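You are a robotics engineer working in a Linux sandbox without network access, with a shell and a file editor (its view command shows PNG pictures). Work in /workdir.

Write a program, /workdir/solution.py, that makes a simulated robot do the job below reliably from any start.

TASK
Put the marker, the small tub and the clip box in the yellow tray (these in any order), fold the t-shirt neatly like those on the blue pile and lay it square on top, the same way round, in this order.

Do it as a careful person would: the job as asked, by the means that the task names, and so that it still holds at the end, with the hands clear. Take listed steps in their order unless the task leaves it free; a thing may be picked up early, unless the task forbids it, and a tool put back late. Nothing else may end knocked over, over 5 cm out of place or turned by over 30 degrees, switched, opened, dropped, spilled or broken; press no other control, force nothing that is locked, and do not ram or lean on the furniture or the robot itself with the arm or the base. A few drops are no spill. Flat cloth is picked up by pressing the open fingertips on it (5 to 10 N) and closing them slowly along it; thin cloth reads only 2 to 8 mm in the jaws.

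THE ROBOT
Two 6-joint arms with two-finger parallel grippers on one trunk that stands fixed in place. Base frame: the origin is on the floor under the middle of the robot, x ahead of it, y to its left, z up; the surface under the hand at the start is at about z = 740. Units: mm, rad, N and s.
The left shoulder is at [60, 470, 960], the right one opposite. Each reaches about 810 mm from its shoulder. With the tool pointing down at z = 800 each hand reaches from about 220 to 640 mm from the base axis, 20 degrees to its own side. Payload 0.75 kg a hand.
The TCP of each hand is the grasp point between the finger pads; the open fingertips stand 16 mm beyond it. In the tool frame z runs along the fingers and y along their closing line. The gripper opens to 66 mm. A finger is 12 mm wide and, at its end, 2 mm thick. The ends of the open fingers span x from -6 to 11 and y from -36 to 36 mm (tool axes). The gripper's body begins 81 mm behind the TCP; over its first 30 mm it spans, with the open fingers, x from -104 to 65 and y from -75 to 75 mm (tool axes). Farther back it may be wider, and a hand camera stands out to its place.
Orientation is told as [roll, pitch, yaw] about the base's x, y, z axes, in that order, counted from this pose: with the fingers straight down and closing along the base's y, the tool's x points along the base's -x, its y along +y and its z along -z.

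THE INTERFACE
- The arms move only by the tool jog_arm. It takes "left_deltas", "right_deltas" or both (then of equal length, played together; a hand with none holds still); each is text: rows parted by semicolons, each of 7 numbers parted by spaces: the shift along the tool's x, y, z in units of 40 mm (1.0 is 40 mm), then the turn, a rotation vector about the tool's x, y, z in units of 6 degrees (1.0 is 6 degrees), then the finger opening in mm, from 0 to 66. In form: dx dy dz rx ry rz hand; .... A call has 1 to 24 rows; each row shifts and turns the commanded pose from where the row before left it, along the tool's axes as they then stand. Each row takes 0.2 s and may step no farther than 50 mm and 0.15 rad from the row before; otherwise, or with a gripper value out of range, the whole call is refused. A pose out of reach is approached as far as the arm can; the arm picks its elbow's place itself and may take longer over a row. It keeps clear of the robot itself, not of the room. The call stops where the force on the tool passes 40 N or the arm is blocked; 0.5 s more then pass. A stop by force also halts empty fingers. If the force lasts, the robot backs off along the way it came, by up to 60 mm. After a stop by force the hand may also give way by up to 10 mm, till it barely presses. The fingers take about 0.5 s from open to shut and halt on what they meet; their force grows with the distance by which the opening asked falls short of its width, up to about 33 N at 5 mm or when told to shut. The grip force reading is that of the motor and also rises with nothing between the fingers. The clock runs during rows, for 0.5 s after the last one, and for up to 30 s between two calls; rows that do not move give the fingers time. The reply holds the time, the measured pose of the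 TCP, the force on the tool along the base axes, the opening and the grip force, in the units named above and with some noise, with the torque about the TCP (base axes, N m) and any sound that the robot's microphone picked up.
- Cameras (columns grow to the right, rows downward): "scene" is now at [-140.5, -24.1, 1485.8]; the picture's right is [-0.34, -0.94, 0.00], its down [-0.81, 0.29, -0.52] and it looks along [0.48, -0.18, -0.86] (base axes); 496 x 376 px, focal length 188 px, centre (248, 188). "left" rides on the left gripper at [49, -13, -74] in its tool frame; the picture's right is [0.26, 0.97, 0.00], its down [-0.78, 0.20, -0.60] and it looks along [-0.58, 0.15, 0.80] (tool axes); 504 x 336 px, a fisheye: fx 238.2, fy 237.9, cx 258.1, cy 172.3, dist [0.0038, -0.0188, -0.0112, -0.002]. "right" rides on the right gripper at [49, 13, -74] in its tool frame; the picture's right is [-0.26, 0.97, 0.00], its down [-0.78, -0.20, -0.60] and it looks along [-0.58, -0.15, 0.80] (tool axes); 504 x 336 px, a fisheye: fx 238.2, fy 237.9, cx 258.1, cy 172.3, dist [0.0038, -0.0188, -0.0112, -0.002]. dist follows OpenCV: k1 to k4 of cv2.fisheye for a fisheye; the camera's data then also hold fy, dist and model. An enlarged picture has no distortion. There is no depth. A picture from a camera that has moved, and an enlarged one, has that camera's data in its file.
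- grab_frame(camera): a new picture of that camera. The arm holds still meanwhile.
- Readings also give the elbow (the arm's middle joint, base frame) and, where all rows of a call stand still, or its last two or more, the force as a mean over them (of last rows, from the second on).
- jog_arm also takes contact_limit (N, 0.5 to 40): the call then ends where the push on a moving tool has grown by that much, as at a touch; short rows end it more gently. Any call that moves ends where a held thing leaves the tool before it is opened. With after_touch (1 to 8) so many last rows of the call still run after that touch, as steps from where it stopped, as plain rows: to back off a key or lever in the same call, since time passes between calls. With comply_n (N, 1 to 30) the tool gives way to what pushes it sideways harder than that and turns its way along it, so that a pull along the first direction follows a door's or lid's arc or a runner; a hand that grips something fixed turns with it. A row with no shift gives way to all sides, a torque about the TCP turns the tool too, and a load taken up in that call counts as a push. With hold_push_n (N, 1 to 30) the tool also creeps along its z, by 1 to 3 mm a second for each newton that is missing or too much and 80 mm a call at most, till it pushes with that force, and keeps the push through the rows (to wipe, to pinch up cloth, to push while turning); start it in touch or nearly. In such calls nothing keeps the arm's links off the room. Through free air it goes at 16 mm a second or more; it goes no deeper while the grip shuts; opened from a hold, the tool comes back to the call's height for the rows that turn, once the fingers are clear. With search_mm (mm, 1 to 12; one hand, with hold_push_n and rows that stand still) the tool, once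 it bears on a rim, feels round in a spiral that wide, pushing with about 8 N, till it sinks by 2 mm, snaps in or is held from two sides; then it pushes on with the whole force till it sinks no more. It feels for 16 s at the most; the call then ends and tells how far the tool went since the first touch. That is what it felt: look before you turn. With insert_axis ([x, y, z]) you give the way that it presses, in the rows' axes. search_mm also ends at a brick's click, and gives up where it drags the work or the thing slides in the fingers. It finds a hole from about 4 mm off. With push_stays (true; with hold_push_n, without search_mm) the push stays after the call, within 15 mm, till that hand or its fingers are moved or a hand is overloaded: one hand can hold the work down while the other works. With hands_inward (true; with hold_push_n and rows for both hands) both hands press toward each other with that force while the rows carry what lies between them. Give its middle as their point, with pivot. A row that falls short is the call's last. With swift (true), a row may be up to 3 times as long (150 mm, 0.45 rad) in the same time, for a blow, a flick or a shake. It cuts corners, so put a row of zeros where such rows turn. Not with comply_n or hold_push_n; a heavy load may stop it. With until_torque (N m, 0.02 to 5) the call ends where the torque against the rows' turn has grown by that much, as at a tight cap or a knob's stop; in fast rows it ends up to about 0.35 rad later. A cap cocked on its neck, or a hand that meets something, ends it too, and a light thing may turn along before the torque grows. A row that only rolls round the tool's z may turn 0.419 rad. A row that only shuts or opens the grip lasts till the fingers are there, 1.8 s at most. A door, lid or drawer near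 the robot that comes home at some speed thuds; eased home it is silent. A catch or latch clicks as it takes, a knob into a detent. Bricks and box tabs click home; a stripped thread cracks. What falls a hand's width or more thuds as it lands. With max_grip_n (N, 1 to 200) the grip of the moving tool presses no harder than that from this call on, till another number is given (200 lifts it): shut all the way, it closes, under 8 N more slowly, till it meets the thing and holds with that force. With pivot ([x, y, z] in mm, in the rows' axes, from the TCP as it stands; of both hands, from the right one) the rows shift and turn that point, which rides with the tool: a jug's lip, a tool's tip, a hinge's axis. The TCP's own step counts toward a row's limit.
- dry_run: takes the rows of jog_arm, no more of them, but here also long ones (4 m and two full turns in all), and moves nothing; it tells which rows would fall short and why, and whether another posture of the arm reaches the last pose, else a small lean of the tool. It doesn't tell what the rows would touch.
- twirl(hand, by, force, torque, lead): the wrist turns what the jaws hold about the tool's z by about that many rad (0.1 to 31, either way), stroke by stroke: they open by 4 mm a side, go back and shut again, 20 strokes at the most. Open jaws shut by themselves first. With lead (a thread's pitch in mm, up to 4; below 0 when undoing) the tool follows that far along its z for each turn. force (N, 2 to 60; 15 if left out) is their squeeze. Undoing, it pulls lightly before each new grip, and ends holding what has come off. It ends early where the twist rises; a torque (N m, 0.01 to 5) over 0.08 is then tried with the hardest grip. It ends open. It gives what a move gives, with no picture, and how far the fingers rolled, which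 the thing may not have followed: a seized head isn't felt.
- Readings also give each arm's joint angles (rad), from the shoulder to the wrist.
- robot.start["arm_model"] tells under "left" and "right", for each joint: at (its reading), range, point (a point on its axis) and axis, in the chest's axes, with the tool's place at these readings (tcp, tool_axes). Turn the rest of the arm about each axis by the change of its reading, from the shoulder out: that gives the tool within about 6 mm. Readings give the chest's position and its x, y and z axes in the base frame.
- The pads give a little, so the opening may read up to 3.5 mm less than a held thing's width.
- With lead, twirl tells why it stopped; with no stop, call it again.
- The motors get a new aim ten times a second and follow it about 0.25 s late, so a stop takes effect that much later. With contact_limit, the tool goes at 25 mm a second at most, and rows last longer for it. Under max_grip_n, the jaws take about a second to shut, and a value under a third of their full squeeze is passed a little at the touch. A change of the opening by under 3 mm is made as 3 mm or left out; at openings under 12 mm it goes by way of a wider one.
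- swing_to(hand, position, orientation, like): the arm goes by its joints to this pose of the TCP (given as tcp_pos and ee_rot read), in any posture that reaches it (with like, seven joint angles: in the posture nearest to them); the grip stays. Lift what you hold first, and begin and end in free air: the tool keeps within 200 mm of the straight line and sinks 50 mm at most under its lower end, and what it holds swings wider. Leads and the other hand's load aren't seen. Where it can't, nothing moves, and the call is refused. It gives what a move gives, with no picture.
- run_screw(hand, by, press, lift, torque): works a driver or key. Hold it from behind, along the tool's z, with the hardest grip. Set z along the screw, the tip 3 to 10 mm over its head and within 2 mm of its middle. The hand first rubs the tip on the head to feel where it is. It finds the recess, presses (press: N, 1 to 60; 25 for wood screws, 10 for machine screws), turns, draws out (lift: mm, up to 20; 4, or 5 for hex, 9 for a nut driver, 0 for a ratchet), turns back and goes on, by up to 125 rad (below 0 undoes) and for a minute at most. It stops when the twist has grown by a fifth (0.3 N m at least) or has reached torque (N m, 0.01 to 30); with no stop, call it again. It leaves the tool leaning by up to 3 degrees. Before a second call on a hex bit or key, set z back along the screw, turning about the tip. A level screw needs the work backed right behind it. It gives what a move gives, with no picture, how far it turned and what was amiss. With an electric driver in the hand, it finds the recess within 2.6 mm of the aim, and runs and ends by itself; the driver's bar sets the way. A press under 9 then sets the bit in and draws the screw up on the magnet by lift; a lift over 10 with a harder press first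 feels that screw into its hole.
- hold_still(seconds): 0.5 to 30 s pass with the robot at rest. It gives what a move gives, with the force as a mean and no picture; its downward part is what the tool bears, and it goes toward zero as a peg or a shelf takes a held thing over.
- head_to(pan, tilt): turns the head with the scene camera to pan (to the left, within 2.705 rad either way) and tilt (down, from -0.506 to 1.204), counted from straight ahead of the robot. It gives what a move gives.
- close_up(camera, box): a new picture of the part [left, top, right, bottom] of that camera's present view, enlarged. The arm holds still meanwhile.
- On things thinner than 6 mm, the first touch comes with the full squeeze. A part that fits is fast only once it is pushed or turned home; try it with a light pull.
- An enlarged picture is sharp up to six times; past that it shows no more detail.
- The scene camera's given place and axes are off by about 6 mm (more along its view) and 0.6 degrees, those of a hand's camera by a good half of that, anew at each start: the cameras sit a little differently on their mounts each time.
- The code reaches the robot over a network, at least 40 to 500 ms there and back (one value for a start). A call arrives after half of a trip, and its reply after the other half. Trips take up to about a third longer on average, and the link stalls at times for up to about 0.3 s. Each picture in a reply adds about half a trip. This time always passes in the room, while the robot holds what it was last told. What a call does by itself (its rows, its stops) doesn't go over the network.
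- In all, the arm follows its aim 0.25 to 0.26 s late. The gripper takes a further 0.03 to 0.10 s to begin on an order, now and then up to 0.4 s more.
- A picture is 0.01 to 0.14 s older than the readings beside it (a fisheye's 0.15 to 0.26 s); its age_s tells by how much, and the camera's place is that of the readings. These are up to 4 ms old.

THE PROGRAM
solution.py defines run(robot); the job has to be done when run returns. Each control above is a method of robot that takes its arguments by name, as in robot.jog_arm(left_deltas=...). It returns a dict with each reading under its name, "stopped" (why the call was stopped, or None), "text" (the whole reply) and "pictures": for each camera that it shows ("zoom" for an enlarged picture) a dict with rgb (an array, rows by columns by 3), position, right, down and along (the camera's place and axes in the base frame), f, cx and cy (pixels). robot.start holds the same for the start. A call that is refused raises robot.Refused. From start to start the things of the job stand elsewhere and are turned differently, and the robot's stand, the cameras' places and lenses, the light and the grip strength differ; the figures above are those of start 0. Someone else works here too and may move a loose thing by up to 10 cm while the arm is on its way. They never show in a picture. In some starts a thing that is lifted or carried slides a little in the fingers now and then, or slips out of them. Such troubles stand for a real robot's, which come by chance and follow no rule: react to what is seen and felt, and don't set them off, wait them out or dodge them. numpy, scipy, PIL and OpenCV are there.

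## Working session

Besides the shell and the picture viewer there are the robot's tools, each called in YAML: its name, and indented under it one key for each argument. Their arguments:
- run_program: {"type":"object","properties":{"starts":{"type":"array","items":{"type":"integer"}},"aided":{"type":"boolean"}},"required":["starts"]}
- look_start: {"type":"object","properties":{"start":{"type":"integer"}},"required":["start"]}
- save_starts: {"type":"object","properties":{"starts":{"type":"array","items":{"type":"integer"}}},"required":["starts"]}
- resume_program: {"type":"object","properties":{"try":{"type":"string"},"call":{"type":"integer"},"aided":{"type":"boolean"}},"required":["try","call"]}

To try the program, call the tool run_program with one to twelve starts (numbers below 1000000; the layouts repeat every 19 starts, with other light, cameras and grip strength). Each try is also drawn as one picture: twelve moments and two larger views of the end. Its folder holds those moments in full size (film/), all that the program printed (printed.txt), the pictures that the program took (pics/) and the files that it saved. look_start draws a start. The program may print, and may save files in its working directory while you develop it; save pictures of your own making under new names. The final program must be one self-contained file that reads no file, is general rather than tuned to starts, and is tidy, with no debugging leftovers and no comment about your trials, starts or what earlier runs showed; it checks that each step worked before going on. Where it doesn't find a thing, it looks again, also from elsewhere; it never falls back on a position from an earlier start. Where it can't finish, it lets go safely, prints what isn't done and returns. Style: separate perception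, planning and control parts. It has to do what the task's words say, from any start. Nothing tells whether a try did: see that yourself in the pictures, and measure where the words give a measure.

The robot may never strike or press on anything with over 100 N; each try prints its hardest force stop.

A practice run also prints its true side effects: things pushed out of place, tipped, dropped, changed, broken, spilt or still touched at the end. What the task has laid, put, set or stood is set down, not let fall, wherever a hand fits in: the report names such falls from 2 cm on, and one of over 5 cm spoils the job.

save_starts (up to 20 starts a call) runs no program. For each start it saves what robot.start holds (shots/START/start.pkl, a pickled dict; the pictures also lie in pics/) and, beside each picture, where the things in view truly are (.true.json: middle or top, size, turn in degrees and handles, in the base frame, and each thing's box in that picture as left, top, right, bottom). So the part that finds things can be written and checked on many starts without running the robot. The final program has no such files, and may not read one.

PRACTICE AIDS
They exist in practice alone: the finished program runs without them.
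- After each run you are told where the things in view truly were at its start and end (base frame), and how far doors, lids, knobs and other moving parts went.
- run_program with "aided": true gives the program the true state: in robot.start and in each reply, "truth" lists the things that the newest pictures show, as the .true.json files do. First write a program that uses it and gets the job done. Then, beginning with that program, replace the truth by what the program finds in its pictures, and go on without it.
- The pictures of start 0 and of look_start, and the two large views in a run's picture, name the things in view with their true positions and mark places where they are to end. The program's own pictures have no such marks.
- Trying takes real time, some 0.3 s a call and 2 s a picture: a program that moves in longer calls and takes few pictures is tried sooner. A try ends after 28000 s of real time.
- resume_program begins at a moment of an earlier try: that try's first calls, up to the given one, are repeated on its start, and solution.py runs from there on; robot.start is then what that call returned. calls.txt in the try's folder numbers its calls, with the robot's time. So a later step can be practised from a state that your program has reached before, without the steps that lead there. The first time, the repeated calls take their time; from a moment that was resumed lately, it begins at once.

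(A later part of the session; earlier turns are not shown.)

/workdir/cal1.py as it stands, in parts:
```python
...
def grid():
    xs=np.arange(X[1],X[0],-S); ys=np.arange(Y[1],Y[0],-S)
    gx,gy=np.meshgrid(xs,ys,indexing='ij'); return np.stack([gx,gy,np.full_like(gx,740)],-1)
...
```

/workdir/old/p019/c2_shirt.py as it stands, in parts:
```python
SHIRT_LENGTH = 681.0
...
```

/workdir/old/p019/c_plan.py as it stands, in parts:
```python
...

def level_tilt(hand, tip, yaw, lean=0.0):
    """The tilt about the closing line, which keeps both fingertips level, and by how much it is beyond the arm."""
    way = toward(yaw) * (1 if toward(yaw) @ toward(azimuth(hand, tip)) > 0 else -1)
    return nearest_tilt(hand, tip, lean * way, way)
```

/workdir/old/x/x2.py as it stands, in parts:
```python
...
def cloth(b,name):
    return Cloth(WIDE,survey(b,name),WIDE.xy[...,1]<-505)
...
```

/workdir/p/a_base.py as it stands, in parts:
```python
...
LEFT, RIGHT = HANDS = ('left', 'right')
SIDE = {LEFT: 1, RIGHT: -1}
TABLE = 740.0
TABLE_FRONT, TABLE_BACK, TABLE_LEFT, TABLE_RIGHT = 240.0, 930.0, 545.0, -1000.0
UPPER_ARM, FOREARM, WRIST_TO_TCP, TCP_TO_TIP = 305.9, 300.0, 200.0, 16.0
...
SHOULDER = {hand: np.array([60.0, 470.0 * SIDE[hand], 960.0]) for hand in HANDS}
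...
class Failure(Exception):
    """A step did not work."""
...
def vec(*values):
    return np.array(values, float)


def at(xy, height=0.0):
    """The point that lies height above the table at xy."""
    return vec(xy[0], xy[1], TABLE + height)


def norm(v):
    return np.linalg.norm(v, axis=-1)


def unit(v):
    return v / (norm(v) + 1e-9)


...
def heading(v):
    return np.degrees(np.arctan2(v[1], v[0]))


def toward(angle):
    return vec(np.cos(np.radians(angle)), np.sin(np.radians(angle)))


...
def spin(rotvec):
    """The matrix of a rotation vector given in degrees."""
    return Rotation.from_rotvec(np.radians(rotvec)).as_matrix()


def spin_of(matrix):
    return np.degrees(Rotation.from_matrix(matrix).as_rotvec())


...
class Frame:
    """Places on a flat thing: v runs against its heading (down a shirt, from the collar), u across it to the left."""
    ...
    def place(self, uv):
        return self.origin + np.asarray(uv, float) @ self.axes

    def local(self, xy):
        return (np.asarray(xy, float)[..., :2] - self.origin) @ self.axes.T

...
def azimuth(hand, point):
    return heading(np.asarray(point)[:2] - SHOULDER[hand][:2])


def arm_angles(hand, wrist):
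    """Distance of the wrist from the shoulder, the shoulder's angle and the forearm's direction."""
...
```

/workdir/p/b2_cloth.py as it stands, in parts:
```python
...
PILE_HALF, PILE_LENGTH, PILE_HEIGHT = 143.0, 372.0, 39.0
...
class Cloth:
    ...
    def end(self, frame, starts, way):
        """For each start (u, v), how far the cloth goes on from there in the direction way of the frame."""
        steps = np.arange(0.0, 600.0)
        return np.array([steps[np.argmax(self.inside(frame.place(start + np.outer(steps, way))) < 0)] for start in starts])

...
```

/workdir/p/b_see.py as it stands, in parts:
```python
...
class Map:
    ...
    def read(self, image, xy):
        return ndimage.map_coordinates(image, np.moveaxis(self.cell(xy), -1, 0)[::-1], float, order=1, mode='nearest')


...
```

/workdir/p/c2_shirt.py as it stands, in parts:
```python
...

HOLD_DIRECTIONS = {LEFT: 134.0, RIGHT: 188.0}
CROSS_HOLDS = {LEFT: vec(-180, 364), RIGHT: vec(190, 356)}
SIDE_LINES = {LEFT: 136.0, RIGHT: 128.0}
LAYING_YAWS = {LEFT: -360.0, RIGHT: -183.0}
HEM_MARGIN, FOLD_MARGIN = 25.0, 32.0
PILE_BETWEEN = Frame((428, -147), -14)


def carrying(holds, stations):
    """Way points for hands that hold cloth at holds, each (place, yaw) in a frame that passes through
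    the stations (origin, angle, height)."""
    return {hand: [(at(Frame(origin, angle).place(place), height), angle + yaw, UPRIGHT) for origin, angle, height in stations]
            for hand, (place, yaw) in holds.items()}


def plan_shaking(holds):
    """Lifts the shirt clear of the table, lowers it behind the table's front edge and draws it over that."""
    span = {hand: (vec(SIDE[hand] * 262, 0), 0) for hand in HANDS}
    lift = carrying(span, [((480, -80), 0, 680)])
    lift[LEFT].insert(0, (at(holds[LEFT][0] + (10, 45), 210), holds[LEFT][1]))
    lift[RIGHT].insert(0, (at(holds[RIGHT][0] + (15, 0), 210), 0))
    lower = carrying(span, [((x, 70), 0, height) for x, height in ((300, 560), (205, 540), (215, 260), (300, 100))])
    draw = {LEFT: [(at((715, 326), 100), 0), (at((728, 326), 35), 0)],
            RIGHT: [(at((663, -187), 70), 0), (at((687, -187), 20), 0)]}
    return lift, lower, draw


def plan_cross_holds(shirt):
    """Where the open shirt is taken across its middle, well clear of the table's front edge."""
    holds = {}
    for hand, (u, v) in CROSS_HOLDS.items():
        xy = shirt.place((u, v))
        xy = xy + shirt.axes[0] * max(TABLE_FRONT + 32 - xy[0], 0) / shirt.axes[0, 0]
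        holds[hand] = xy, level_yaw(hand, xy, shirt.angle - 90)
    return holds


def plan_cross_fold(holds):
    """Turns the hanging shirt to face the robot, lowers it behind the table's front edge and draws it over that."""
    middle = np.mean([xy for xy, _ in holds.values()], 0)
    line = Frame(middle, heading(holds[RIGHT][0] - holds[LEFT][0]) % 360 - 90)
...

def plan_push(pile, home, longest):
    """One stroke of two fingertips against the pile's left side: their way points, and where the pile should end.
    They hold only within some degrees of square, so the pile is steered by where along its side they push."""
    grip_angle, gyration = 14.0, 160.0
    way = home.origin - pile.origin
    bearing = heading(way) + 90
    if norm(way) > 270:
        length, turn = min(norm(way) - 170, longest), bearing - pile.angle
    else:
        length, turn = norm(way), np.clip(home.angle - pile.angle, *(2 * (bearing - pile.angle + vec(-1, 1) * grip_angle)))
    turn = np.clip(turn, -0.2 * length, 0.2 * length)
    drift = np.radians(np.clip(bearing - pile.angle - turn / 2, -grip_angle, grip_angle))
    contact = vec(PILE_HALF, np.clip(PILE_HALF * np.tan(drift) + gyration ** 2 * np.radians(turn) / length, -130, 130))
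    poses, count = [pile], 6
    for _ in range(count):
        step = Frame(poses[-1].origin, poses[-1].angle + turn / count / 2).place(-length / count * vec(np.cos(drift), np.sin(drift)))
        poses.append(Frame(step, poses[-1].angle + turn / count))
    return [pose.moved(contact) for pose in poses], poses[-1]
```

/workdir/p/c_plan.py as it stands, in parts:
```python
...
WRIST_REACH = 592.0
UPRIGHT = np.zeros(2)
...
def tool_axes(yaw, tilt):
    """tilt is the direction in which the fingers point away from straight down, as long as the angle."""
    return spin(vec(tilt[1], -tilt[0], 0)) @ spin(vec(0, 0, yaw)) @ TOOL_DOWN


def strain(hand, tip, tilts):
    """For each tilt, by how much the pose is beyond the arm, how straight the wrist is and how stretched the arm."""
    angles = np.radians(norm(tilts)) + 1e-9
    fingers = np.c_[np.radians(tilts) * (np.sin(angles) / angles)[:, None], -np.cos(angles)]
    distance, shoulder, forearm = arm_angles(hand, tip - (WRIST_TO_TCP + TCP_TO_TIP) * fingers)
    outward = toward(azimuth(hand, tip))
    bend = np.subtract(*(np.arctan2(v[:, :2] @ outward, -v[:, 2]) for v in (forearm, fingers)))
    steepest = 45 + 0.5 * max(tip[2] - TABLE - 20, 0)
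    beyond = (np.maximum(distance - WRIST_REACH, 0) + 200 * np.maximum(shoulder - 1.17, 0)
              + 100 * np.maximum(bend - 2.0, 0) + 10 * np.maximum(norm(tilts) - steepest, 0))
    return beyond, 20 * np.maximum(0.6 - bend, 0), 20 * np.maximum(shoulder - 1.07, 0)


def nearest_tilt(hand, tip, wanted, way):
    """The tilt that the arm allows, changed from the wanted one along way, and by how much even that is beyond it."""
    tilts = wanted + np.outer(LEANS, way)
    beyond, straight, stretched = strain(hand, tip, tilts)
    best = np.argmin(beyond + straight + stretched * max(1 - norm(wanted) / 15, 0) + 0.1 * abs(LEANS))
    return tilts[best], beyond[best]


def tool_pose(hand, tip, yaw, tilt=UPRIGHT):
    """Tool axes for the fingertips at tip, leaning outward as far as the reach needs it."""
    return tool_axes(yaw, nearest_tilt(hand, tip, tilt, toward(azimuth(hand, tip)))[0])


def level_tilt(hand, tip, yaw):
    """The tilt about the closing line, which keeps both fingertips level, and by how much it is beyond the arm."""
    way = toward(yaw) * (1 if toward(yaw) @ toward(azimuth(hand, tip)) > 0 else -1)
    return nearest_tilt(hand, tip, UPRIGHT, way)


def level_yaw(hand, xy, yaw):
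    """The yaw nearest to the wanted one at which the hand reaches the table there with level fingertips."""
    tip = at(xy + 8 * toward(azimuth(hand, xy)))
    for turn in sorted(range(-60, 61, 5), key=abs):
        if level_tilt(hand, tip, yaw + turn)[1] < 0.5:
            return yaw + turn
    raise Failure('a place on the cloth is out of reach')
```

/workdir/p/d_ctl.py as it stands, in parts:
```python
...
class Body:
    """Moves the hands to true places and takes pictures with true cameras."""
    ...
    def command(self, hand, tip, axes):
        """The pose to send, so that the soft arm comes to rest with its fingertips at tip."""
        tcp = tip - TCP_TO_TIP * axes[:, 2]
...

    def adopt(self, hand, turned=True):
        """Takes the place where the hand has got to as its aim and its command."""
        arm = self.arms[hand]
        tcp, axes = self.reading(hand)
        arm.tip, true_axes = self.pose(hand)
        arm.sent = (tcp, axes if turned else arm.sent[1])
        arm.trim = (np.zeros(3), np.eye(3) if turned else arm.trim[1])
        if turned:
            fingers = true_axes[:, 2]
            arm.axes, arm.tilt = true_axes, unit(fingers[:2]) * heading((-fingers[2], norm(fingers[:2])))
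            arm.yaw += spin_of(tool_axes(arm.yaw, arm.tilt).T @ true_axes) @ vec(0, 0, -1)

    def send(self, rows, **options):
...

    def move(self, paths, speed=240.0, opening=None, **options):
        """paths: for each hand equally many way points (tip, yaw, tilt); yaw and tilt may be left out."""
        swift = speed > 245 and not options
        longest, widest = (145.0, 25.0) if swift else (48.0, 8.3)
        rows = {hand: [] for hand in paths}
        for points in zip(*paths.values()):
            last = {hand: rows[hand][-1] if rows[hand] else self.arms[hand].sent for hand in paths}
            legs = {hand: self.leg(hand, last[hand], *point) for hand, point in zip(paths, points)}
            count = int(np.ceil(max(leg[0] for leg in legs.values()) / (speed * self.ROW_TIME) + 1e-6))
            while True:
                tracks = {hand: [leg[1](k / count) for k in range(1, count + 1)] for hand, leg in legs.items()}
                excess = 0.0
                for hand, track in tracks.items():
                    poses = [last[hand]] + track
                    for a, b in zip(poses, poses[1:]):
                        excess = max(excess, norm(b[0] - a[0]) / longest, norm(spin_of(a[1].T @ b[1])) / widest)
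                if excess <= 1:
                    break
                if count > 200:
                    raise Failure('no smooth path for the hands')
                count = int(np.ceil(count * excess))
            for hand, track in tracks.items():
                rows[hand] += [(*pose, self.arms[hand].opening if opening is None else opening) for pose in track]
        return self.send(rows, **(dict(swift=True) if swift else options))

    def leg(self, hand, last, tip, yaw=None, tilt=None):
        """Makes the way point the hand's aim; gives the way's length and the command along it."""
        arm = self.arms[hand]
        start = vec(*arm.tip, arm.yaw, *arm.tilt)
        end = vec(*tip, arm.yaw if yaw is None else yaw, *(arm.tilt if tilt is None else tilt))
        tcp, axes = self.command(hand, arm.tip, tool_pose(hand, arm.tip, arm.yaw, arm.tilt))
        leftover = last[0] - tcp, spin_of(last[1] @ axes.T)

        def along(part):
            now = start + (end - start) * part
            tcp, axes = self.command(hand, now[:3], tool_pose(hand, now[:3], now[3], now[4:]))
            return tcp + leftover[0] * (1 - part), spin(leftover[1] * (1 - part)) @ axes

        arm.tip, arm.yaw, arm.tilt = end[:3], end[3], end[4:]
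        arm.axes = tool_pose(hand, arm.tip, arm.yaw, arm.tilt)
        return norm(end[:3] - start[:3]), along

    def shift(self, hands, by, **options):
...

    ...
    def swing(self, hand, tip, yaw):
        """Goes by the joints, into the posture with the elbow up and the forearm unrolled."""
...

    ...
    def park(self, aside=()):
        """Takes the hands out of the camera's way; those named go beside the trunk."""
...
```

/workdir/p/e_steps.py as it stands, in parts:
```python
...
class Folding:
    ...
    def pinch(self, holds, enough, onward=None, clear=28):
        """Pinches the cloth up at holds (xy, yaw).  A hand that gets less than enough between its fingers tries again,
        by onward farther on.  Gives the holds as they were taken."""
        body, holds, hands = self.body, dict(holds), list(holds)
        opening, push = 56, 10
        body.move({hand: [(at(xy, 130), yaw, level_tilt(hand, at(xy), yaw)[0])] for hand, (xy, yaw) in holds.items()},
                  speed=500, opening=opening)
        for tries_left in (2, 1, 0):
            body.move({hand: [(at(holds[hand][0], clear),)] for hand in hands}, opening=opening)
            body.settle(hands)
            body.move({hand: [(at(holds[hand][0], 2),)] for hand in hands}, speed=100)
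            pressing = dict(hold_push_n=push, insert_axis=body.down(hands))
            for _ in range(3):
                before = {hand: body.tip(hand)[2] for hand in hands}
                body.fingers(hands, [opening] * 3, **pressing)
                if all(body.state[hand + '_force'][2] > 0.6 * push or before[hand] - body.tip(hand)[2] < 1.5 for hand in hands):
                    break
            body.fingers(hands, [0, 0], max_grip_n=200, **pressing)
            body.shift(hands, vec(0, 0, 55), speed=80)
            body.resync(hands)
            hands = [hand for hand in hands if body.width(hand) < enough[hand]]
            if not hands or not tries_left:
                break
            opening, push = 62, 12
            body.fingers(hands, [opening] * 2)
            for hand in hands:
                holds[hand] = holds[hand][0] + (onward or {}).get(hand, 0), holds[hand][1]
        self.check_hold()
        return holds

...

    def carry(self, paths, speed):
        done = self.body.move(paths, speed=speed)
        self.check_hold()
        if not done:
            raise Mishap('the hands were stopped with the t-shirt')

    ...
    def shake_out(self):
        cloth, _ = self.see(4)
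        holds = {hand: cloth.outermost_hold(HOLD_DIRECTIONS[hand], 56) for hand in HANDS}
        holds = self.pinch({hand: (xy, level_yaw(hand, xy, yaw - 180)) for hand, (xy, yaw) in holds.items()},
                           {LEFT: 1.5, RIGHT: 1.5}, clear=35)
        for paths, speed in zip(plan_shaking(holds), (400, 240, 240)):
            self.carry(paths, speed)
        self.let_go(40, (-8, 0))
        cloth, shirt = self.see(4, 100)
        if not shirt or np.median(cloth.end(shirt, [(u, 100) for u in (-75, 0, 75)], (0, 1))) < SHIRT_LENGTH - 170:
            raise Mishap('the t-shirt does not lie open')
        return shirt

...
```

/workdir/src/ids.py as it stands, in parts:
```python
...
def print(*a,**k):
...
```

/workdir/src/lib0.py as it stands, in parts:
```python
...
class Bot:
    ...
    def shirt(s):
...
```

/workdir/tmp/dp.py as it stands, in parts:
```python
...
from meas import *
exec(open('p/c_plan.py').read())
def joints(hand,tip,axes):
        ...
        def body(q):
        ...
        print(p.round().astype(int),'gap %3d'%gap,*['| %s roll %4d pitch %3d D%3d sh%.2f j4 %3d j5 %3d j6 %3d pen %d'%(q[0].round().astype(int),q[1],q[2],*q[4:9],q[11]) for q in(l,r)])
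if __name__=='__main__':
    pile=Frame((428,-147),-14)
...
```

```bash
cd /workdir; python3 - <<'E'
import re
s=open('p/c_plan.py').read()
s=s.replace('''def strain(hand, tip, tilts):''','''def yaw_and_tilt(axes, near):
    """The reverse of tool_axes, with the yaw that is nearest to the given one."""
    fingers = axes[:, 2]
    tilt = unit(fingers[:2]) * heading((-fingers[2], norm(fingers[:2])))
    return near - spin_of(tool_axes(near, tilt).T @ axes)[2], tilt


def steepest_tilt(tip):
    """The most that a hand may lean without its body touching the table."""
    return 45 + 0.5 * max(tip[2] - TABLE - 20, 0)


def strain(hand, tip, tilts):''')
s=s.replace('''    steepest = 45 + 0.5 * max(tip[2] - TABLE - 20, 0)
''','').replace("np.maximum(norm(tilts) - steepest, 0)","np.maximum(norm(tilts) - steepest_tilt(tip), 0)")
i=s.index('def level_tilt')
s=s[:i]+'''def level_tilt(hand, tip, yaw, lean=0.0):
    """A tilt about the closing line, which keeps both fingertips level, and by how much it is beyond the arm."""
    way = toward(yaw) * (1 if toward(yaw) @ toward(azimuth(hand, tip)) > 0 else -1)
    return nearest_tilt(hand, tip, lean * way, way)


@dataclass(frozen=True)
class Hold:
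    """Where and how a hand pinches cloth."""
    xy: np.ndarray
    yaw: float
    tilt: np.ndarray

    def above(self, height):
        return at(self.xy, height), self.yaw, self.tilt


def level_hold(hand, xy, yaw, lean=0.0):
    """The hold with level fingertips whose yaw and outward lean are nearest to the wanted ones."""
    tip = at(xy + 8 * toward(azimuth(hand, xy)))
    for turn in sorted(range(-60, 61, 5), key=abs):
        if level_tilt(hand, tip, yaw + turn, lean)[1] < 0.5:
            return Hold(xy, yaw + turn, level_tilt(hand, at(xy), yaw + turn, lean)[0])
    raise Failure('a place on the cloth is out of reach')


def overreach(hand, tip, poses):
    """For each of several tool axes, by how much it is beyond the arm's reach and joints, or too flat for the table."""
    def angle(a, b):
        return np.degrees(np.arccos(np.clip(np.sum(a * b, -1) / (norm(a) * norm(b) + 1e-9), -1, 1)))

    fingers = poses[:, :, 2]
    wrist = tip - (WRIST_TO_TCP + TCP_TO_TIP) * fingers
    distance, shoulder, forearm = arm_angles(hand, wrist)
    hinge, bend = np.cross(forearm, fingers), angle(forearm, fingers)
    excesses = (distance - WRIST_REACH, 200 * (shoulder - 1.15), angle(hinge, np.cross((0, 0, 1), wrist - SHOULDER[hand])) - 95,
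                25 - bend, bend - 118, angle(hinge, poses[:, :, 1]) - 160, angle(fingers, vec(0, 0, -1)) - steepest_tilt(tip))
    return np.maximum(excesses, 0).sum(0)


def steady_path(hand, hold, ridge, tips, turns):
    """Way points through the tips for a hand that holds one end of a ridge of cloth, which is turned about the vertical.
    Where the arm needs it the hand rolls about the ridge; it pitches as little as it can, as that kinks the cloth."""
    roll, pitch = (grid.ravel() for grid in np.meshgrid(np.arange(-100.0, 101, 5), np.arange(-60.0, 61, 5)))
    stands = spin(np.outer(roll, ridge)) @ spin(np.outer(pitch, np.cross(ridge, (0, 0, 1)))) @ tool_axes(hold.yaw, hold.tilt)
    change = 2 * (np.subtract.outer(roll, roll) ** 2 + np.subtract.outer(pitch, pitch) ** 2)
    awkward = 0.1 * roll ** 2 + np.where(pitch > 0, 0.3, 1.0) * pitch ** 2
    total, sources = change[np.argmin(awkward)], []
    for tip, turn in zip(tips, turns):
        ways = total + change
        sources.append(ways.argmin(1))
        total = ways.min(1) + awkward + 300 * overreach(hand, tip, spin(vec(0, 0, turn)) @ stands)
    path, best = [], np.argmin(total)
    for tip, turn, source in zip(tips[::-1], turns[::-1], sources[::-1]):
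        path.append((tip, *yaw_and_tilt(spin(vec(0, 0, turn)) @ stands[best], hold.yaw + turn)))
        best = source[best]
    return path[::-1]
'''
open('p/c_plan.py','w').write(s)

s=open('p/c2_shirt.py').read()
i=s.index('HOLD_DIRECTIONS'); j=s.index('def plan_push')
s=s[:i]+'''HOLD_DIRECTIONS = {LEFT: 134.0, RIGHT: 188.0}
CROSS_HOLDS = {LEFT: vec(-180, 364), RIGHT: vec(190, 356)}
SIDE_LINES = {LEFT: 138.0, RIGHT: 126.0}
HEM_MARGIN, FOLD_MARGIN = 25.0, 32.0
PILE_BETWEEN = Frame((428, -135), -14)
LIFT = 55.0


def carrying(holds, *legs, stretch=1.0):
    """For each leg, the way points of the hands that hold a ridge of cloth.  A leg is a list of stations:
    the place of the middle between the holds, how far the cloth has been turned, and the height."""
    middle = np.mean([hold.xy for hold in holds.values()], 0)
    stations, ends = [vec(*middle, 0, LIFT)], [0]
    for leg in legs:
        for xy, turn, height in leg:
            way = vec(*xy, turn, height) - stations[-1]
            count = int(np.ceil((norm(way[[0, 1, 3]]) + 2.5 * abs(way[2])) / 60))
            stations += list(stations[-1] + np.outer(np.arange(1, count + 1) / count, way))
        ends.append(len(stations) - 1)
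    paths = {}
    for hand, hold in holds.items():
        offset = vec(*(hold.xy - middle), 0)
        tips = [at((x, y), height) + spin(vec(0, 0, turn)) @ offset * stretch for x, y, turn, height in stations[1:]]
        paths[hand] = steady_path(hand, hold, unit(offset), tips, [station[2] for station in stations[1:]])
    return [{hand: path[first:last] for hand, path in paths.items()} for first, last in zip(ends, ends[1:])]


def plan_shaking(holds):
    """Lifts the shirt clear of the table, lowers it behind the table's front edge and draws it over that."""
    def spread(*stations):
        return {hand: [(at((x, y + SIDE[hand] * 262), height), 0, UPRIGHT) for x, y, height in stations] for hand in HANDS}

    lift = spread((480, -80, 680))
    lift[LEFT].insert(0, (at(holds[LEFT].xy + (10, 45), 210), holds[LEFT].yaw))
    lift[RIGHT].insert(0, (at(holds[RIGHT].xy + (15, 0), 210), 0))
    lower = spread((300, 70, 560), (205, 70, 540), (215, 70, 260), (300, 70, 100))
    draw = {LEFT: [(at((715, 326), 100), 0), (at((728, 326), 35), 0)],
            RIGHT: [(at((663, -187), 70), 0), (at((687, -187), 20), 0)]}
    return lift, lower, draw


def plan_cross_holds(shirt):
    """Where the open shirt is taken across its middle, well clear of the table's front edge."""
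    holds = {}
    for hand, (u, v) in CROSS_HOLDS.items():
        xy = shirt.place((u, v))
        xy = xy + shirt.axes[0] * max(TABLE_FRONT + 32 - xy[0], 0) / shirt.axes[0, 0]
        holds[hand] = level_hold(hand, xy, shirt.angle - 90)
    return holds


def plan_cross_fold(holds):
    """Turns the hanging shirt to face the robot, lowers it behind the table's front edge and draws it over that."""
    span = holds[LEFT].xy - holds[RIGHT].xy
    turn, y = 90 - heading(span), 55 + norm(span) / 2
    return carrying(holds, [(holds[RIGHT].xy + span / 2 + (15, 0), 0, 200), ((440, 100), turn - 55, 440), ((330, y), turn - 5, 450),
                            ((240, y), turn, 440)],
                    [((x, y), turn, height) for x, height in ((215, 400), (215, 270), (300, 140), (510, 80), (568, 28))])


def plan_side_holds(shirt, fold):
    """Where the side of the cross-folded shirt is taken: near the fold, and just within the hidden hem.
    The right hand leans like the left one, to make room for it."""
    hem = 2 * fold - SHIRT_LENGTH
    return {LEFT: level_hold(LEFT, shirt.place((SIDE_LINES[LEFT], fold - FOLD_MARGIN)), shirt.angle - 360),
            RIGHT: level_hold(RIGHT, shirt.place((SIDE_LINES[RIGHT], np.clip(hem + HEM_MARGIN, 80, 150))), shirt.angle - 172, 15)}


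def plan_laying(shirt, fold, holds, pile):
    """Turns the hanging shirt the pile's way round, draws its lower end onto the pile and lays the rest back over that."""
    middle = np.mean([hold.xy for hold in holds.values()], 0)
    level, turn = shirt.local(middle)[1] - fold / 2 - 10, (pile.angle - shirt.angle) % 360

    def over_pile(*places):
        return [(pile.place((u, level)), turn, PILE_HEIGHT + height) for u, height in places]

    return carrying(holds, [(middle + (0, 30), 10, 250), ((430, 100), 50, 430), ((380, 40), 100, 445), ((400, 20), 140, 445)]
                    + over_pile((110, 400)),
                    over_pile((-50, 330), (-185, 305), (-165, 245), (-135, 180), (-70, 130), (15, 85), (90, 52), (121, 32)),
                    stretch=1.02)


'''+s[j:]
open('p/c2_shirt.py','w').write(s)

s=open('p/d_ctl.py').read()
s=s.replace('''            fingers = true_axes[:, 2]
            arm.axes, arm.tilt = true_axes, unit(fingers[:2]) * heading((-fingers[2], norm(fingers[:2])))
            arm.yaw += spin_of(tool_axes(arm.yaw, arm.tilt).T @ true_axes) @ vec(0, 0, -1)
''','''            arm.axes, (arm.yaw, arm.tilt) = true_axes, yaw_and_tilt(true_axes, arm.yaw)
''')
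s=s.replace('''    def move(self, paths, speed=240.0, opening=None, **options):
        """paths: for each hand equally many way points (tip, yaw, tilt); yaw and tilt may be left out."""''','''    def move(self, paths, speed=240.0, opening=None, exact=False, **options):
        """paths: for each hand equally many way points (tip, yaw, tilt); yaw and tilt may be left out.
        Unless they are exact, the hands lean as the reach needs it."""''')
s=s.replace("self.leg(hand, last[hand], *point)","self.leg(hand, last[hand], exact, *point)")
s=s.replace('''    def leg(self, hand, last, tip, yaw=None, tilt=None):''','''    def leg(self, hand, last, exact, tip, yaw=None, tilt=None):''')
a=s.index("        tcp, axes = self.command(hand, arm.tip, tool_pose(hand, arm.tip, arm.yaw, arm.tilt))"); b=s.index("        return norm(end[:3] - start[:3]), along")
s=s[:a]+'''
        def pose(aim):
            return aim[:3], tool_axes(aim[3], aim[4:]) if exact else tool_pose(hand, aim[:3], aim[3], aim[4:])

        def along(part):
            tcp, axes = self.command(hand, *pose(start + (end - start) * part))
            return tcp + leftover[0] * (1 - part), spin(leftover[1] * (1 - part)) @ axes

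        first = self.command(hand, *pose(start))
        leftover = last[0] - first[0], spin_of(last[1] @ first[1].T)
        (arm.tip, arm.axes), arm.yaw, arm.tilt = pose(end), end[3], end[4:]
'''+s[b:]
open('p/d_ctl.py','w').write(s)

s=open('p/e_steps.py').read()
s=s.replace('''"""Pinches the cloth up at holds (xy, yaw).  A hand''','''"""Pinches the cloth up at the holds.  A hand''')
s=s.replace('''        body.move({hand: [(at(xy, 130), yaw, level_tilt(hand, at(xy), yaw)[0])] for hand, (xy, yaw) in holds.items()},
                  speed=500, opening=opening)
''','''        body.move({hand: [hold.above(110)] for hand, hold in holds.items()}, speed=500, opening=opening)
''')
s=s.replace("[(at(holds[hand][0], clear),)]","[holds[hand].above(clear)]").replace("[(at(holds[hand][0], 2),)]","[holds[hand].above(2)]")
s=s.replace("body.shift(hands, vec(0, 0, 55), speed=80)","body.shift(hands, vec(0, 0, LIFT), speed=80)")
s=s.replace("holds[hand] = holds[hand][0] + (onward or {}).get(hand, 0), holds[hand][1]","holds[hand] = replace(holds[hand], xy=holds[hand].xy + (onward or {}).get(hand, 0))")
s=s.replace('''    def carry(self, paths, speed):
        done = self.body.move(paths, speed=speed)''','''    def carry(self, paths, speed, exact=True):
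        done = self.body.move(paths, speed=speed, exact=exact)''')
s=s.replace("self.pinch({hand: (xy, level_yaw(hand, xy, yaw - 180)) for","self.pinch({hand: level_hold(hand, xy, yaw - 180) for")
s=s.replace('''            self.carry(paths, speed)
''','''            self.carry(paths, speed, exact=False)
''')
open('p/e_steps.py','w').write(s)
E
cat > tmp/t_dp.py <<'E'
import sys; sys.path.insert(0,'.')
from meas import *
exec(open('p/c_plan.py').read()); exec(open('p/c2_shirt.py').read())
def report(holds,legs):
    print(holds)
    mid=np.mean([h.xy for h in holds.values()],0)
    for leg in legs:
        for l,r in zip(leg[LEFT],leg[RIGHT]):
            out=[];B=[]
            d=unit(l[0]-r[0]); turn=heading(d)-heading(holds[LEFT].xy-holds[RIGHT].xy)
            for hand,(tip,yaw,tilt) in ((LEFT,l),(RIGHT,r)):
                A=tool_axes(yaw,tilt); R0=tool_axes(holds[hand].yaw,holds[hand].tilt); d0=vec(*unit(holds[hand].xy-mid),0)
                e=A@R0.T@d0; pitch=np.degrees(np.arcsin(np.clip(np.cross(d*SIDE[hand],e)@unit(np.cross(d*SIDE[hand],A@R0.T@vec(0,0,1))),-1,1)))
                w=tip-216*A[:,2]; D,sh,fa=arm_angles(hand,w)
                out.append('%s yaw %4d tilt %9s pitch %3d D%3d j5 %3d pen %2d'%(tip.round().astype(int),yaw,tilt.round().astype(int),pitch,D,np.degrees(np.arccos(fa@A[:,2])),overreach(hand,tip,A[None])[0]))
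                seg=lambda a,b:np.linspace(a,b,12)
                pts=[(x,45) for x in seg(w,w-300*fa)]+[(x,45) for x in seg(w,tip-100*A[:,2])]+[(tip-112*A[:,2]+A[:,0]*x+A[:,1]*y,22) for x in(-85,-20,45) for y in(-55,0,55)]
                B.append((np.array([x for x,_ in pts]),np.array([r for _,r in pts])))
            (a,ra),(b,rb)=B; print('gap %3d'%(norm(a[:,None]-b)-ra[:,None]-rb).min(),' | '.join(out))
        print('-')
if __name__=='__main__':
    import time
    sh=Frame((452-360*np.cos(np.radians(92)),80+360),92); sh=Frame((445,440),93)
    h=plan_cross_holds(sh); t=time.time(); L=plan_cross_fold(h); print(time.time()-t); report(h,L)
    sh=Frame((212,232),182); h=plan_side_holds(sh,375); report(h,plan_laying(sh,375,h,PILE_BETWEEN))
E
python3 tmp/t_dp.py; grep -h "=> see_folded" runs/021*/log.txt | awk 'NR%2'; grep -h "=> shake_out" runs/021*/log.txt
```

```text
0.19725441932678223
{'left': Hold(xy=array([643.80360433,  85.91932147]), yaw=-12, tilt=array([36.68053503, -7.79668841])), 'right': Hold(xy=array([273.89198882,  74.54405394]), yaw=3, tilt=array([5.99177721, 0.31401574]))}
gap  50 [649  86 843] yaw  -12 tilt   [37 -8] pitch   0 D584 j5  47 pen  0 | [279  75 843] yaw    3 tilt     [6 0] pitch   0 D586 j5  82 pen  0
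gap  52 [654  86 892] yaw  -10 tilt [ 37 -12] pitch   0 D585 j5  48 pen  0 | [284  75 892] yaw    2 tilt     [6 5] pitch   0 D580 j5  80 pen  0
gap  60 [659  86 940] yaw   -8 tilt [ 37 -16] pitch   0 D589 j5  50 pen  0 | [289  75 940] yaw    2 tilt   [ 6 10] pitch   0 D579 j5  80 pen  0
gap  69 [652 107 980] yaw   -3 tilt [ 39 -13] pitch   0 D587 j5  54 pen  0 | [285  60 980] yaw    8 tilt   [ 5 11] pitch   0 D579 j5  84 pen  0
gap  78 [ 643  128 1020] yaw    2 tilt   [40 -9] pitch   0 D587 j5  60 pen  0 | [ 282   46 1020] yaw   13 tilt   [ 4 11] pitch   0 D584 j5  90 pen  0
gap  93 [ 633  148 1060] yaw    7 tilt   [41 -5] pitch   0 D590 j5  67 pen  0 | [ 281   32 1060] yaw   18 tilt   [ 1 16] pitch   0 D580 j5  90 pen  0
gap 115 [ 620  168 1100] yaw   15 tilt   [43 -5] pitch   0 D583 j5  66 pen  0 | [ 282   18 1100] yaw   23 tilt   [ 4 18] pitch  -4 D582 j5  91 pen  0
gap 135 [ 607  188 1140] yaw   22 tilt   [46 -4] pitch   0 D578 j5  67 pen  0 | [ 285    6 1140] yaw   28 tilt   [ 7 21] pitch  -9 D586 j5  94 pen  0
gap 152 [ 592  206 1180] yaw   27 tilt   [46  0] pitch   0 D590 j5  77 pen  0 | [ 288   -6 1180] yaw   32 tilt   [ 7 28] pitch -14 D583 j5  91 pen  0
gap 153 [ 556  250 1182] yaw   34 tilt   [42 10] pitch   0 D576 j5  82 pen  0 | [ 287   -4 1182] yaw   42 tilt   [13 25] pitch -19 D587 j5  92 pen  0
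gap 162 [ 518  292 1183] yaw   42 tilt   [40 16] pitch   0 D549 j5  83 pen  0 | [ 289    2 1183] yaw   52 tilt   [19 24] pitch -24 D582 j5  88 pen  0
gap 163 [ 478  330 1185] yaw   51 tilt   [38 21] pitch   0 D524 j5  86 pen  0 | [ 292   10 1185] yaw   64 tilt   [23 23] pitch -24 D589 j5  90 pen  0
gap 163 [ 435  365 1187] yaw   59 tilt   [34 27] pitch   0 D502 j5  91 pen  0 | [ 298   21 1187] yaw   75 tilt   [28 23] pitch -24 D590 j5  88 pen  0
gap 163 [ 391  397 1188] yaw   67 tilt   [30 31] pitch   0 D483 j5  97 pen  0 | [ 306   37 1188] yaw   86 tilt   [34 25] pitch -24 D586 j5  81 pen  0
gap 162 [ 346  424 1190] yaw   76 tilt   [25 35] pitch   0 D466 j5 104 pen  0 | [ 314   56 1190] yaw   96 tilt   [34 30] pitch -24 D587 j5  76 pen  0
gap 150 [ 293  425 1185] yaw   78 tilt   [23 36] pitch   0 D445 j5 111 pen  0 | [ 277   55 1185] yaw   97 tilt   [33 26] pitch -19 D589 j5  82 pen  0
gap 156 [ 240  425 1180] yaw   82 tilt   [27 33] pitch  -5 D420 j5 117 pen  0 | [ 240   55 1180] yaw   98 tilt   [38 23] pitch -14 D585 j5  85 pen  0
-
gap 145 [ 215  425 1140] yaw   80 tilt   [22 32] pitch  -5 D389 j5 117 pen  0 | [ 215   55 1140] yaw   96 tilt   [34 17] pitch  -9 D583 j5  89 pen  0
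gap 119 [ 215  425 1097] yaw   79 tilt   [18 37] pitch   0 D358 j5 114 pen  0 | [ 215   55 1097] yaw   94 tilt   [29 12] pitch  -4 D582 j5  91 pen  0
gap 110 [ 215  425 1053] yaw   77 tilt   [13 37] pitch   0 D331 j5 107 pen  0 | [ 215   55 1053] yaw   92 tilt   [25  6] pitch   0 D582 j5  93 pen  0
gap 111 [ 215  425 1010] yaw   77 tilt   [13 37] pitch   0 D298 j5 100 pen  0 | [ 215   55 1010] yaw   92 tilt   [20  6] pitch   0 D568 j5  86 pen  0
gap 111 [243 425 967] yaw   77 tilt   [13 37] pitch   0 D281 j5  88 pen  0 | [243  55 967] yaw   92 tilt   [20  6] pitch   0 D555 j5  78 pen  0
gap 111 [272 425 923] yaw   77 tilt   [13 37] pitch   0 D272 j5  76 pen  0 | [272  55 923] yaw   92 tilt   [20  6] pitch   0 D546 j5  71 pen  0
gap 111 [300 425 880] yaw   77 tilt   [13 37] pitch   0 D274 j5  67 pen  0 | [300  55 880] yaw   92 tilt   [20  6] pitch   0 D543 j5  65 pen  0
gap 111 [353 425 865] yaw   77 tilt   [13 37] pitch   0 D309 j5  63 pen  0 | [352  55 865] yaw   92 tilt   [20  6] pitch   0 D558 j5  65 pen  0
gap 110 [405 425 850] yaw   77 tilt   [13 37] pitch   0 D350 j5  61 pen  0 | [405  55 850] yaw   92 tilt   [25  6] pitch   0 D569 j5  62 pen  0
gap 108 [458 425 835] yaw   77 tilt   [13 37] pitch   0 D393 j5  60 pen  0 | [457  55 835] yaw   92 tilt   [30  6] pitch   0 D583 j5  61 pen  0
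gap 116 [510 425 820] yaw   77 tilt   [13 37] pitch   0 D440 j5  61 pen  0 | [510  55 820] yaw   94 tilt   [34 12] pitch  -4 D585 j5  51 pen  0
gap 126 [539 425 794] yaw   77 tilt   [13 37] pitch   0 D466 j5  61 pen  0 | [539  55 794] yaw   96 tilt   [34 17] pitch  -9 D588 j5  43 pen  0
gap 148 [568 425 768] yaw   77 tilt   [13 37] pitch   0 D493 j5  61 pen  0 | [568  55 768] yaw  100 tilt   [37 28] pitch -19 D578 j5  23 pen  1
-
{'left': Hold(xy=array([559.60718421, 106.05459324]), yaw=-178, tilt=array([15.49055782,  0.5409422 ])), 'right': Hold(xy=array([310.34007432, 109.35730849]), yaw=10, tilt=array([23.63538607,  4.16755626]))}
gap  50 [562 119 844] yaw -175 tilt   [15  1] pitch   0 D576 j5  69 pen  0 | [308 111 844] yaw   12 tilt   [23  5] pitch   0 D590 j5  74 pen  0
gap  42 [562 132 892] yaw -173 tilt   [15  2] pitch   0 D579 j5  76 pen  0 | [308 113 892] yaw   13 tilt   [23 11] pitch   0 D582 j5  69 pen  0
gap  39 [561 145 941] yaw -170 tilt   [15  3] pitch   0 D587 j5  83 pen  0 | [309 115 941] yaw   15 tilt   [22 17] pitch   0 D577 j5  67 pen  0
gap  54 [560 158 990] yaw -167 tilt   [16 -2] pitch   0 D587 j5  85 pen  0 | [309 117 990] yaw   17 tilt   [26 18] pitch  -4 D585 j5  71 pen  0
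gap  73 [ 555  168 1026] yaw -158 tilt   [18 -4] pitch   0 D584 j5  85 pen  0 | [ 313   92 1026] yaw   26 tilt   [25 17] pitch  -4 D584 j5  76 pen  0
gap  72 [ 548  177 1062] yaw -150 tilt   [22  1] pitch   4 D585 j5  88 pen  0 | [ 318   68 1062] yaw   36 tilt   [24 16] pitch  -4 D586 j5  81 pen  0
gap  76 [ 538  185 1098] yaw -141 tilt   [25  0] pitch   4 D585 j5  89 pen  0 | [ 326   45 1098] yaw   44 tilt   [21 19] pitch  -4 D583 j5  81 pen  0
gap  76 [ 527  191 1134] yaw -132 tilt   [28  0] pitch   4 D587 j5  91 pen  0 | [ 335   24 1134] yaw   52 tilt   [18 22] pitch  -4 D588 j5  85 pen  0
gap  88 [ 513  196 1170] yaw -123 tilt   [31  1] pitch   4 D590 j5  93 pen  0 | [ 347    4 1170] yaw   61 tilt   [22 26] pitch  -9 D585 j5  83 pen  0
gap  79 [ 478  197 1174] yaw -112 tilt   [28  3] pitch   0 D585 j5  97 pen  0 | [ 357  -27 1174] yaw   75 tilt   [18 23] pitch  -4 D588 j5  90 pen  0
gap  84 [ 440  192 1178] yaw -100 tilt   [26  4] pitch  -5 D579 j5 101 pen  0 | [ 370  -52 1178] yaw   89 tilt   [17 25] pitch  -4 D577 j5  86 pen  0
gap  81 [ 400  182 1181] yaw  -89 tilt   [19  4] pitch -10 D586 j5 110 pen  0 | [ 385  -72 1181] yaw  101 tilt   [16 23] pitch   0 D584 j5  91 pen  0
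gap  87 [ 360  165 1185] yaw  -78 tilt   [14  3] pitch -14 D590 j5 117 pen  0 | [ 400  -85 1185] yaw  115 tilt   [15 27] pitch   0 D577 j5  87 pen  0
gap  95 [ 338  151 1185] yaw  -65 tilt   [10 -1] pitch -19 D590 j5 117 pen  0 | [ 435  -84 1185] yaw  129 tilt   [13 32] pitch   0 D589 j5  89 pen  0
gap  89 [ 319  130 1185] yaw  -51 tilt [  1 -11] pitch -24 D587 j5 114 pen  0 | [ 468  -76 1185] yaw  143 tilt   [16 36] pitch   5 D591 j5  83 pen  0
gap  83 [ 304  103 1185] yaw  -37 tilt [-10 -19] pitch -19 D591 j5 114 pen  0 | [ 496  -63 1185] yaw  155 tilt   [18 44] pitch  10 D590 j5  75 pen  0
gap  95 [ 306   60 1182] yaw  -26 tilt [-18 -31] pitch -14 D585 j5 104 pen  0 | [ 529  -63 1182] yaw  166 tilt   [18 53] pitch  14 D586 j5  67 pen  0
gap  87 [ 312   13 1179] yaw  -16 tilt [-19 -42] pitch  -9 D579 j5  91 pen  0 | [ 556  -60 1179] yaw  172 tilt   [19 58] pitch  24 D591 j5  65 pen  0
-
gap  79 [ 300  -38 1156] yaw  -18 tilt [-26 -45] pitch  -5 D587 j5  89 pen  0 | [ 543 -112 1156] yaw  175 tilt   [11 50] pitch  19 D590 j5  79 pen  0
gap  90 [ 287  -90 1132] yaw  -19 tilt [-28 -49] pitch  -5 D589 j5  81 pen  0 | [ 530 -163 1132] yaw  177 tilt   [ 4 46] pitch  14 D579 j5  85 pen  0
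gap 100 [ 274 -142 1109] yaw  -20 tilt [-31 -58] pitch  -5 D584 j5  69 pen  0 | [ 517 -215 1109] yaw  178 tilt   [-4 38] pitch  10 D582 j5  98 pen  0
gap 103 [ 263 -185 1101] yaw  -17 tilt [-27 -65] pitch  -9 D584 j5  58 pen  0 | [ 506 -259 1101] yaw  177 tilt   [-6 28] pitch  10 D583 j5 106 pen  0
gap 106 [ 252 -229 1092] yaw  -14 tilt [-22 -72] pitch -14 D590 j5  47 pen  0 | [ 495 -302 1092] yaw  176 tilt   [-9 19] pitch  10 D583 j5 112 pen  0
gap 120 [ 241 -273 1084] yaw   -6 tilt [-10 -80] pitch -24 D591 j5  30 pen  0 | [ 485 -346 1084] yaw  174 tilt [-11   9] pitch  10 D580 j5 117 pen  0
gap 120 [ 244 -263 1054] yaw  -10 tilt [-17 -79] pitch -19 D586 j5  36 pen  0 | [ 487 -336 1054] yaw  175 tilt [-16  10] pitch   5 D579 j5 117 pen  0
gap 102 [ 246 -253 1024] yaw  -14 tilt [-22 -72] pitch -14 D590 j5  44 pen  0 | [ 489 -327 1024] yaw  175 tilt [-16  10] pitch   5 D567 j5 110 pen  0
gap  90 [ 250 -239  992] yaw  -14 tilt [-20 -63] pitch -14 D589 j5  47 pen  0 | [ 493 -312  992] yaw  175 tilt [-16  10] pitch   5 D559 j5 105 pen  0
gap  79 [ 253 -224  959] yaw  -14 tilt [-17 -53] pitch -14 D591 j5  51 pen  0 | [ 497 -298  959] yaw  175 tilt [-16  10] pitch   5 D553 j5 100 pen  0
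gap  66 [ 261 -193  934] yaw  -16 tilt [-21 -47] pitch  -9 D586 j5  58 pen  0 | [ 505 -266  934] yaw  175 tilt [-16  10] pitch   5 D560 j5  98 pen  0
gap  57 [ 269 -161  909] yaw  -18 tilt [-24 -40] pitch  -5 D583 j5  65 pen  0 | [ 512 -235  909] yaw  175 tilt [-16  10] pitch   5 D570 j5  97 pen  0
gap  52 [ 279 -120  886] yaw  -19 tilt [-28 -33] pitch   0 D576 j5  71 pen  0 | [ 523 -193  886] yaw  176 tilt [-15  15] pitch   5 D577 j5  93 pen  0
gap  52 [290 -79 864] yaw  -18 tilt [-26 -29] pitch   0 D555 j5  69 pen  0 | [ 533 -152  864] yaw  177 tilt [-14  20] pitch   5 D586 j5  89 pen  0
gap  40 [299 -42 848] yaw  -18 tilt [-24 -24] pitch   0 D540 j5  69 pen  0 | [ 542 -116  848] yaw  176 tilt   [-7 23] pitch  10 D582 j5  78 pen  0
gap  27 [308  -6 831] yaw  -17 tilt [-23 -19] pitch   0 D525 j5  68 pen  0 | [551 -79 831] yaw  175 tilt   [-1 27] pitch  15 D579 j5  67 pen  0
gap  29 [315  24 811] yaw  -17 tilt [-23 -19] pitch   0 D505 j5  65 pen  0 | [559 -49 811] yaw  176 tilt   [ 0 32] pitch  14 D586 j5  63 pen  0
-
=> see_folded (F(234,241;179.0), 376.0)
=> see_folded (F(220,219;181.0), 385.0)
=> see_folded (F(226,230;179.1), 381.0)
=> see_folded (F(230,218;178.4), 380.0)
=> see_folded (F(243,193;183.5), 370.0)
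=> see_folded (F(231,255;177.7), 378.0)
=> see_folded (F(236,204;182.0), 372.0)
=> see_folded (F(208,226;180.6), 399.0)
=> see_folded (F(229,211;183.4), 380.0)
=> see_folded (F(238,210;180.6), 370.0)
=> see_folded (F(213,208;183.8), 395.0)
=> see_folded (F(239,220;181.8), 372.0)
=> shake_out F(436,459;93.9)
=> shake_out F(432,430;93.6)
=> shake_out F(445,440;92.5)
=> shake_out F(397,416;97.3)
=> shake_out F(405,437;96.1)
=> shake_out F(455,457;92.3)
=> shake_out F(410,434;96.2)
=> shake_out F(460,440;92.9)
=> shake_out F(446,441;93.4)
=> shake_out F(400,426;97.6)
=> shake_out F(427,445;95.5)
=> shake_out F(417,437;95.7)
```

```bash
cd /workdir; sed -i 's/turn, y = 90 - heading(span), 55 + norm(span) \/ 2/turn, y = 90 - heading(span), 48 + norm(span) \/ 2/' p/c2_shirt.py
cat > p/x_probe.py <<'E'

def dry(body,paths,tag):
    n=len(paths[LEFT])
    texts={}
    for hand,path in paths.items():
        last=body.arms[hand].sent; lines=[]
        for tip,yaw,tilt in path:
            tcp,axes=body.command(hand,tip,tool_axes(yaw,tilt))
            st=last[1].T@(tcp-last[0])/40, spin_of(last[1].T@axes)/6
            lines.append(' '.join(f'{v:.5f}' for v in (*st[0],*st[1],56))); last=(tcp,axes)
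        texts[hand+'_deltas']=';'.join(lines)
    try: r=body.robot.dry_run(**texts); print(tag,'::',r['text'][:700].replace('\n',' '))
    except body.robot.Refused as e: print(tag,'refused',e)
def run(robot):
    body=Body(robot)
    for hand in HANDS: body.swing(hand, vec(130, 720 * SIDE[hand], 1070), 50 * SIDE[hand])
    body.park()
    sh=Frame((212,225),182); h=plan_side_holds(sh,375)
    body.move({hand:[hold.above(200)] for hand,hold in h.items()},speed=400,opening=56)
    print(body.state['text'])
    for ll,lr in ((15,15),(25,15),(25,25),(28,0),(15,25)):
        for hl,hr in ((2,2),(2,55),(55,2),(110,110)):
            L=level_hold(LEFT,vec(545,110),-178,ll)
            P={LEFT:[L.above(hl)]*20,RIGHT:[(at((275+6*k,60 if lr==0 else 100),hr),10,lr*toward(10)) for k in range(20)]}
            dry(body,P,f'lean {ll} {L.tilt.round()} {lr} h {hl} {hr} (gap 270-6k)')
    turn,lay=plan_laying(sh,375,h,PILE_BETWEEN)
    for shrink in (0,15,30,45):
        def sq(p,a,b):
            return {LEFT:p[LEFT][a:b],RIGHT:[(r[0]+shrink*unit(l[0]-r[0]),r[1],r[2]) for l,r in zip(p[LEFT],p[RIGHT])][a:b]}
        dry(body,sq(turn,0,24),f'turn shrink {shrink}')
    body.move({k:v[3:] for k,v in turn.items()},exact=True); print(body.state['text'])
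    for shrink in (0,15,30,45):
        dry(body,sq(lay,0,24),f'lay shrink {shrink}')
E
./mk.sh a_base.py b_see.py b1_things.py b2_cloth.py c_plan.py c1_things.py c2_shirt.py d_ctl.py x_probe.py
```

```text
(no output)
```

run_program:
  starts: [0]
  aided: true

```text
start 0: the program ran to its end; ended at 26 s after 34 calls; force stops 0; side effects: none; picture: runs/022_start0/film.png
truly, at the start (base frame, mm): marker middle [644.0, 165.0, 750.0], turned -50.0 degrees; yellow tray top [347.0, 167.0, 744.0], turned -89.0 degrees; small tub middle [491.0, 227.0, 763.0], turned -79.0 degrees; clip box middle [515.0, 84.0, 754.0], turned -105.0 degrees; work t-shirt middle [543.0, -171.0, 757.0], its own corners (two of the hem, then the upper outer ends) [[769.0, -450.0, 742.0], [291.0, -436.0, 742.0], [457.0, 14.0, 743.0], [637.0, -1.0, 741.0]], the middle of its top edge [566.0, -48.0, 776.0], 49% lying open; yellow tray middle [347.0, 167.0, 755.0], turned -89.0 degrees
truly, at the end (base frame, mm): marker middle [644.0, 165.0, 750.0], turned -50.0 degrees; yellow tray top [347.0, 167.0, 744.0], turned -89.0 degrees; small tub middle [491.0, 227.0, 763.0], turned -79.0 degrees; clip box middle [515.0, 84.0, 754.0], turned -105.0 degrees; work t-shirt middle [543.0, -171.0, 757.0], its own corners (two of the hem, then the upper outer ends) [[769.0, -450.0, 742.0], [291.0, -436.0, 742.0], [457.0, 14.0, 743.0], [637.0, -1.0, 741.0]], the middle of its top edge [566.0, -48.0, 776.0], 49% lying open
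7 rad; no clear posture reaches the last pose from here; it does with the tool turned by [0.192, -0.157, 0.07] rad about the base axes)
lean 15 [15.  1.] 25 h 2 55 (gap 270-6k) :: right hand would fall short: row 15, 16, 17, 18, 19, 20 (row 15: the arm would meet the other arm; short by 6.0 mm and 0.0 rad; no clear posture reaches the last pose from here; it does with the tool turned by [0.192, -0.157, 0.07] rad about the base axes)
lean 15 [15.  1.] 25 h 55 2 (gap 270-6k) :: right hand would fall short: row 1, 18, 19, 20 (row 1: the arm would meet the robot's body; short by 19.0 mm and 0.017 rad; no clear posture reaches the last pose from here; it does with the tool turned by [0.192, -0.157, 0.07] rad about the base axes)
lean 15 [15.  1.] 25 h 110 110 (gap 270-6k) :: right hand would fall short: row 19, 20 (row 19: joint 2 at its end (1 is at the shoulder); short by 5.0 mm and 0.0 rad; no clear posture reaches the last pose from here; it does with the tool turned by [0.192, -0.157, 0.07] rad about the base axes)
turn shrink 0 :: every row is in reach
turn shrink 15 :: every row is in reach
turn shrink 30 :: right hand would fall short: row 4, 6, 7, 8, 9, 10, 11, 12 (row 4: the arm is stretched; short by 8.0 mm and 0.017 rad; another posture of the arm reaches the last pose)
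turn shrink 45 :: right hand would fall short: row 4, 5, 6, 7, 8, 9, 10, 11, 12, 13 (row 4: the arm is stretched; short by 38.0 mm and 0.07 rad; another posture of the arm reaches the last pose)
t: 24.8
left_tcp_pos: [319.2, 26.4, 1192.1]
left_ee_rot: [-0.785, 0.127, -0.351]
left_force: [1.5, -1.2, 2.6]
left_ft_torque: [0.13, 0.04, -0.07]
left_gripper_width: 56.0
left_finger_force: 0.0
left_joint angles: [0.773, 0.438, 0.0, 0.7, 0.756, 1.677, 0.688]
left_elbow: [190.0, 343.0, 1206.0]
right_tcp_pos: [551.1, -70.4, 1184.5]
right_ee_rot: [-0.953, 0.197, 2.85]
right_force: [-2.6, -1.0, -0.1]
right_ft_torque: [-0.12, 0.08, 0.08]
right_gripper_width: 56.0
right_finger_force: 0.1
right_joint angles: [0.534, 0.593, 0.0, 0.555, 0.532, 1.175, -2.41]
right_elbow: [247.1, -358.8, 1175.0]
left joints allow a turn about the tool's z of: [3.665, -2.269]
right joints allow a turn about the tool's z of: [5.411, -0.524]
chest position: [-0.1, -0.1, 960.1]
chest axes: [[1.0, 0.0, 0.0], [0.0, 1.0, 0.0], [0.0, 0.0, 1.0]]
head pan, tilt: [-0.347, 1.03]
lay shrink 0 :: every row is in reach
lay shrink 15 :: every row is in reach
lay shrink 30 :: every row is in reach
lay shrink 45 :: every row is in reach
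```

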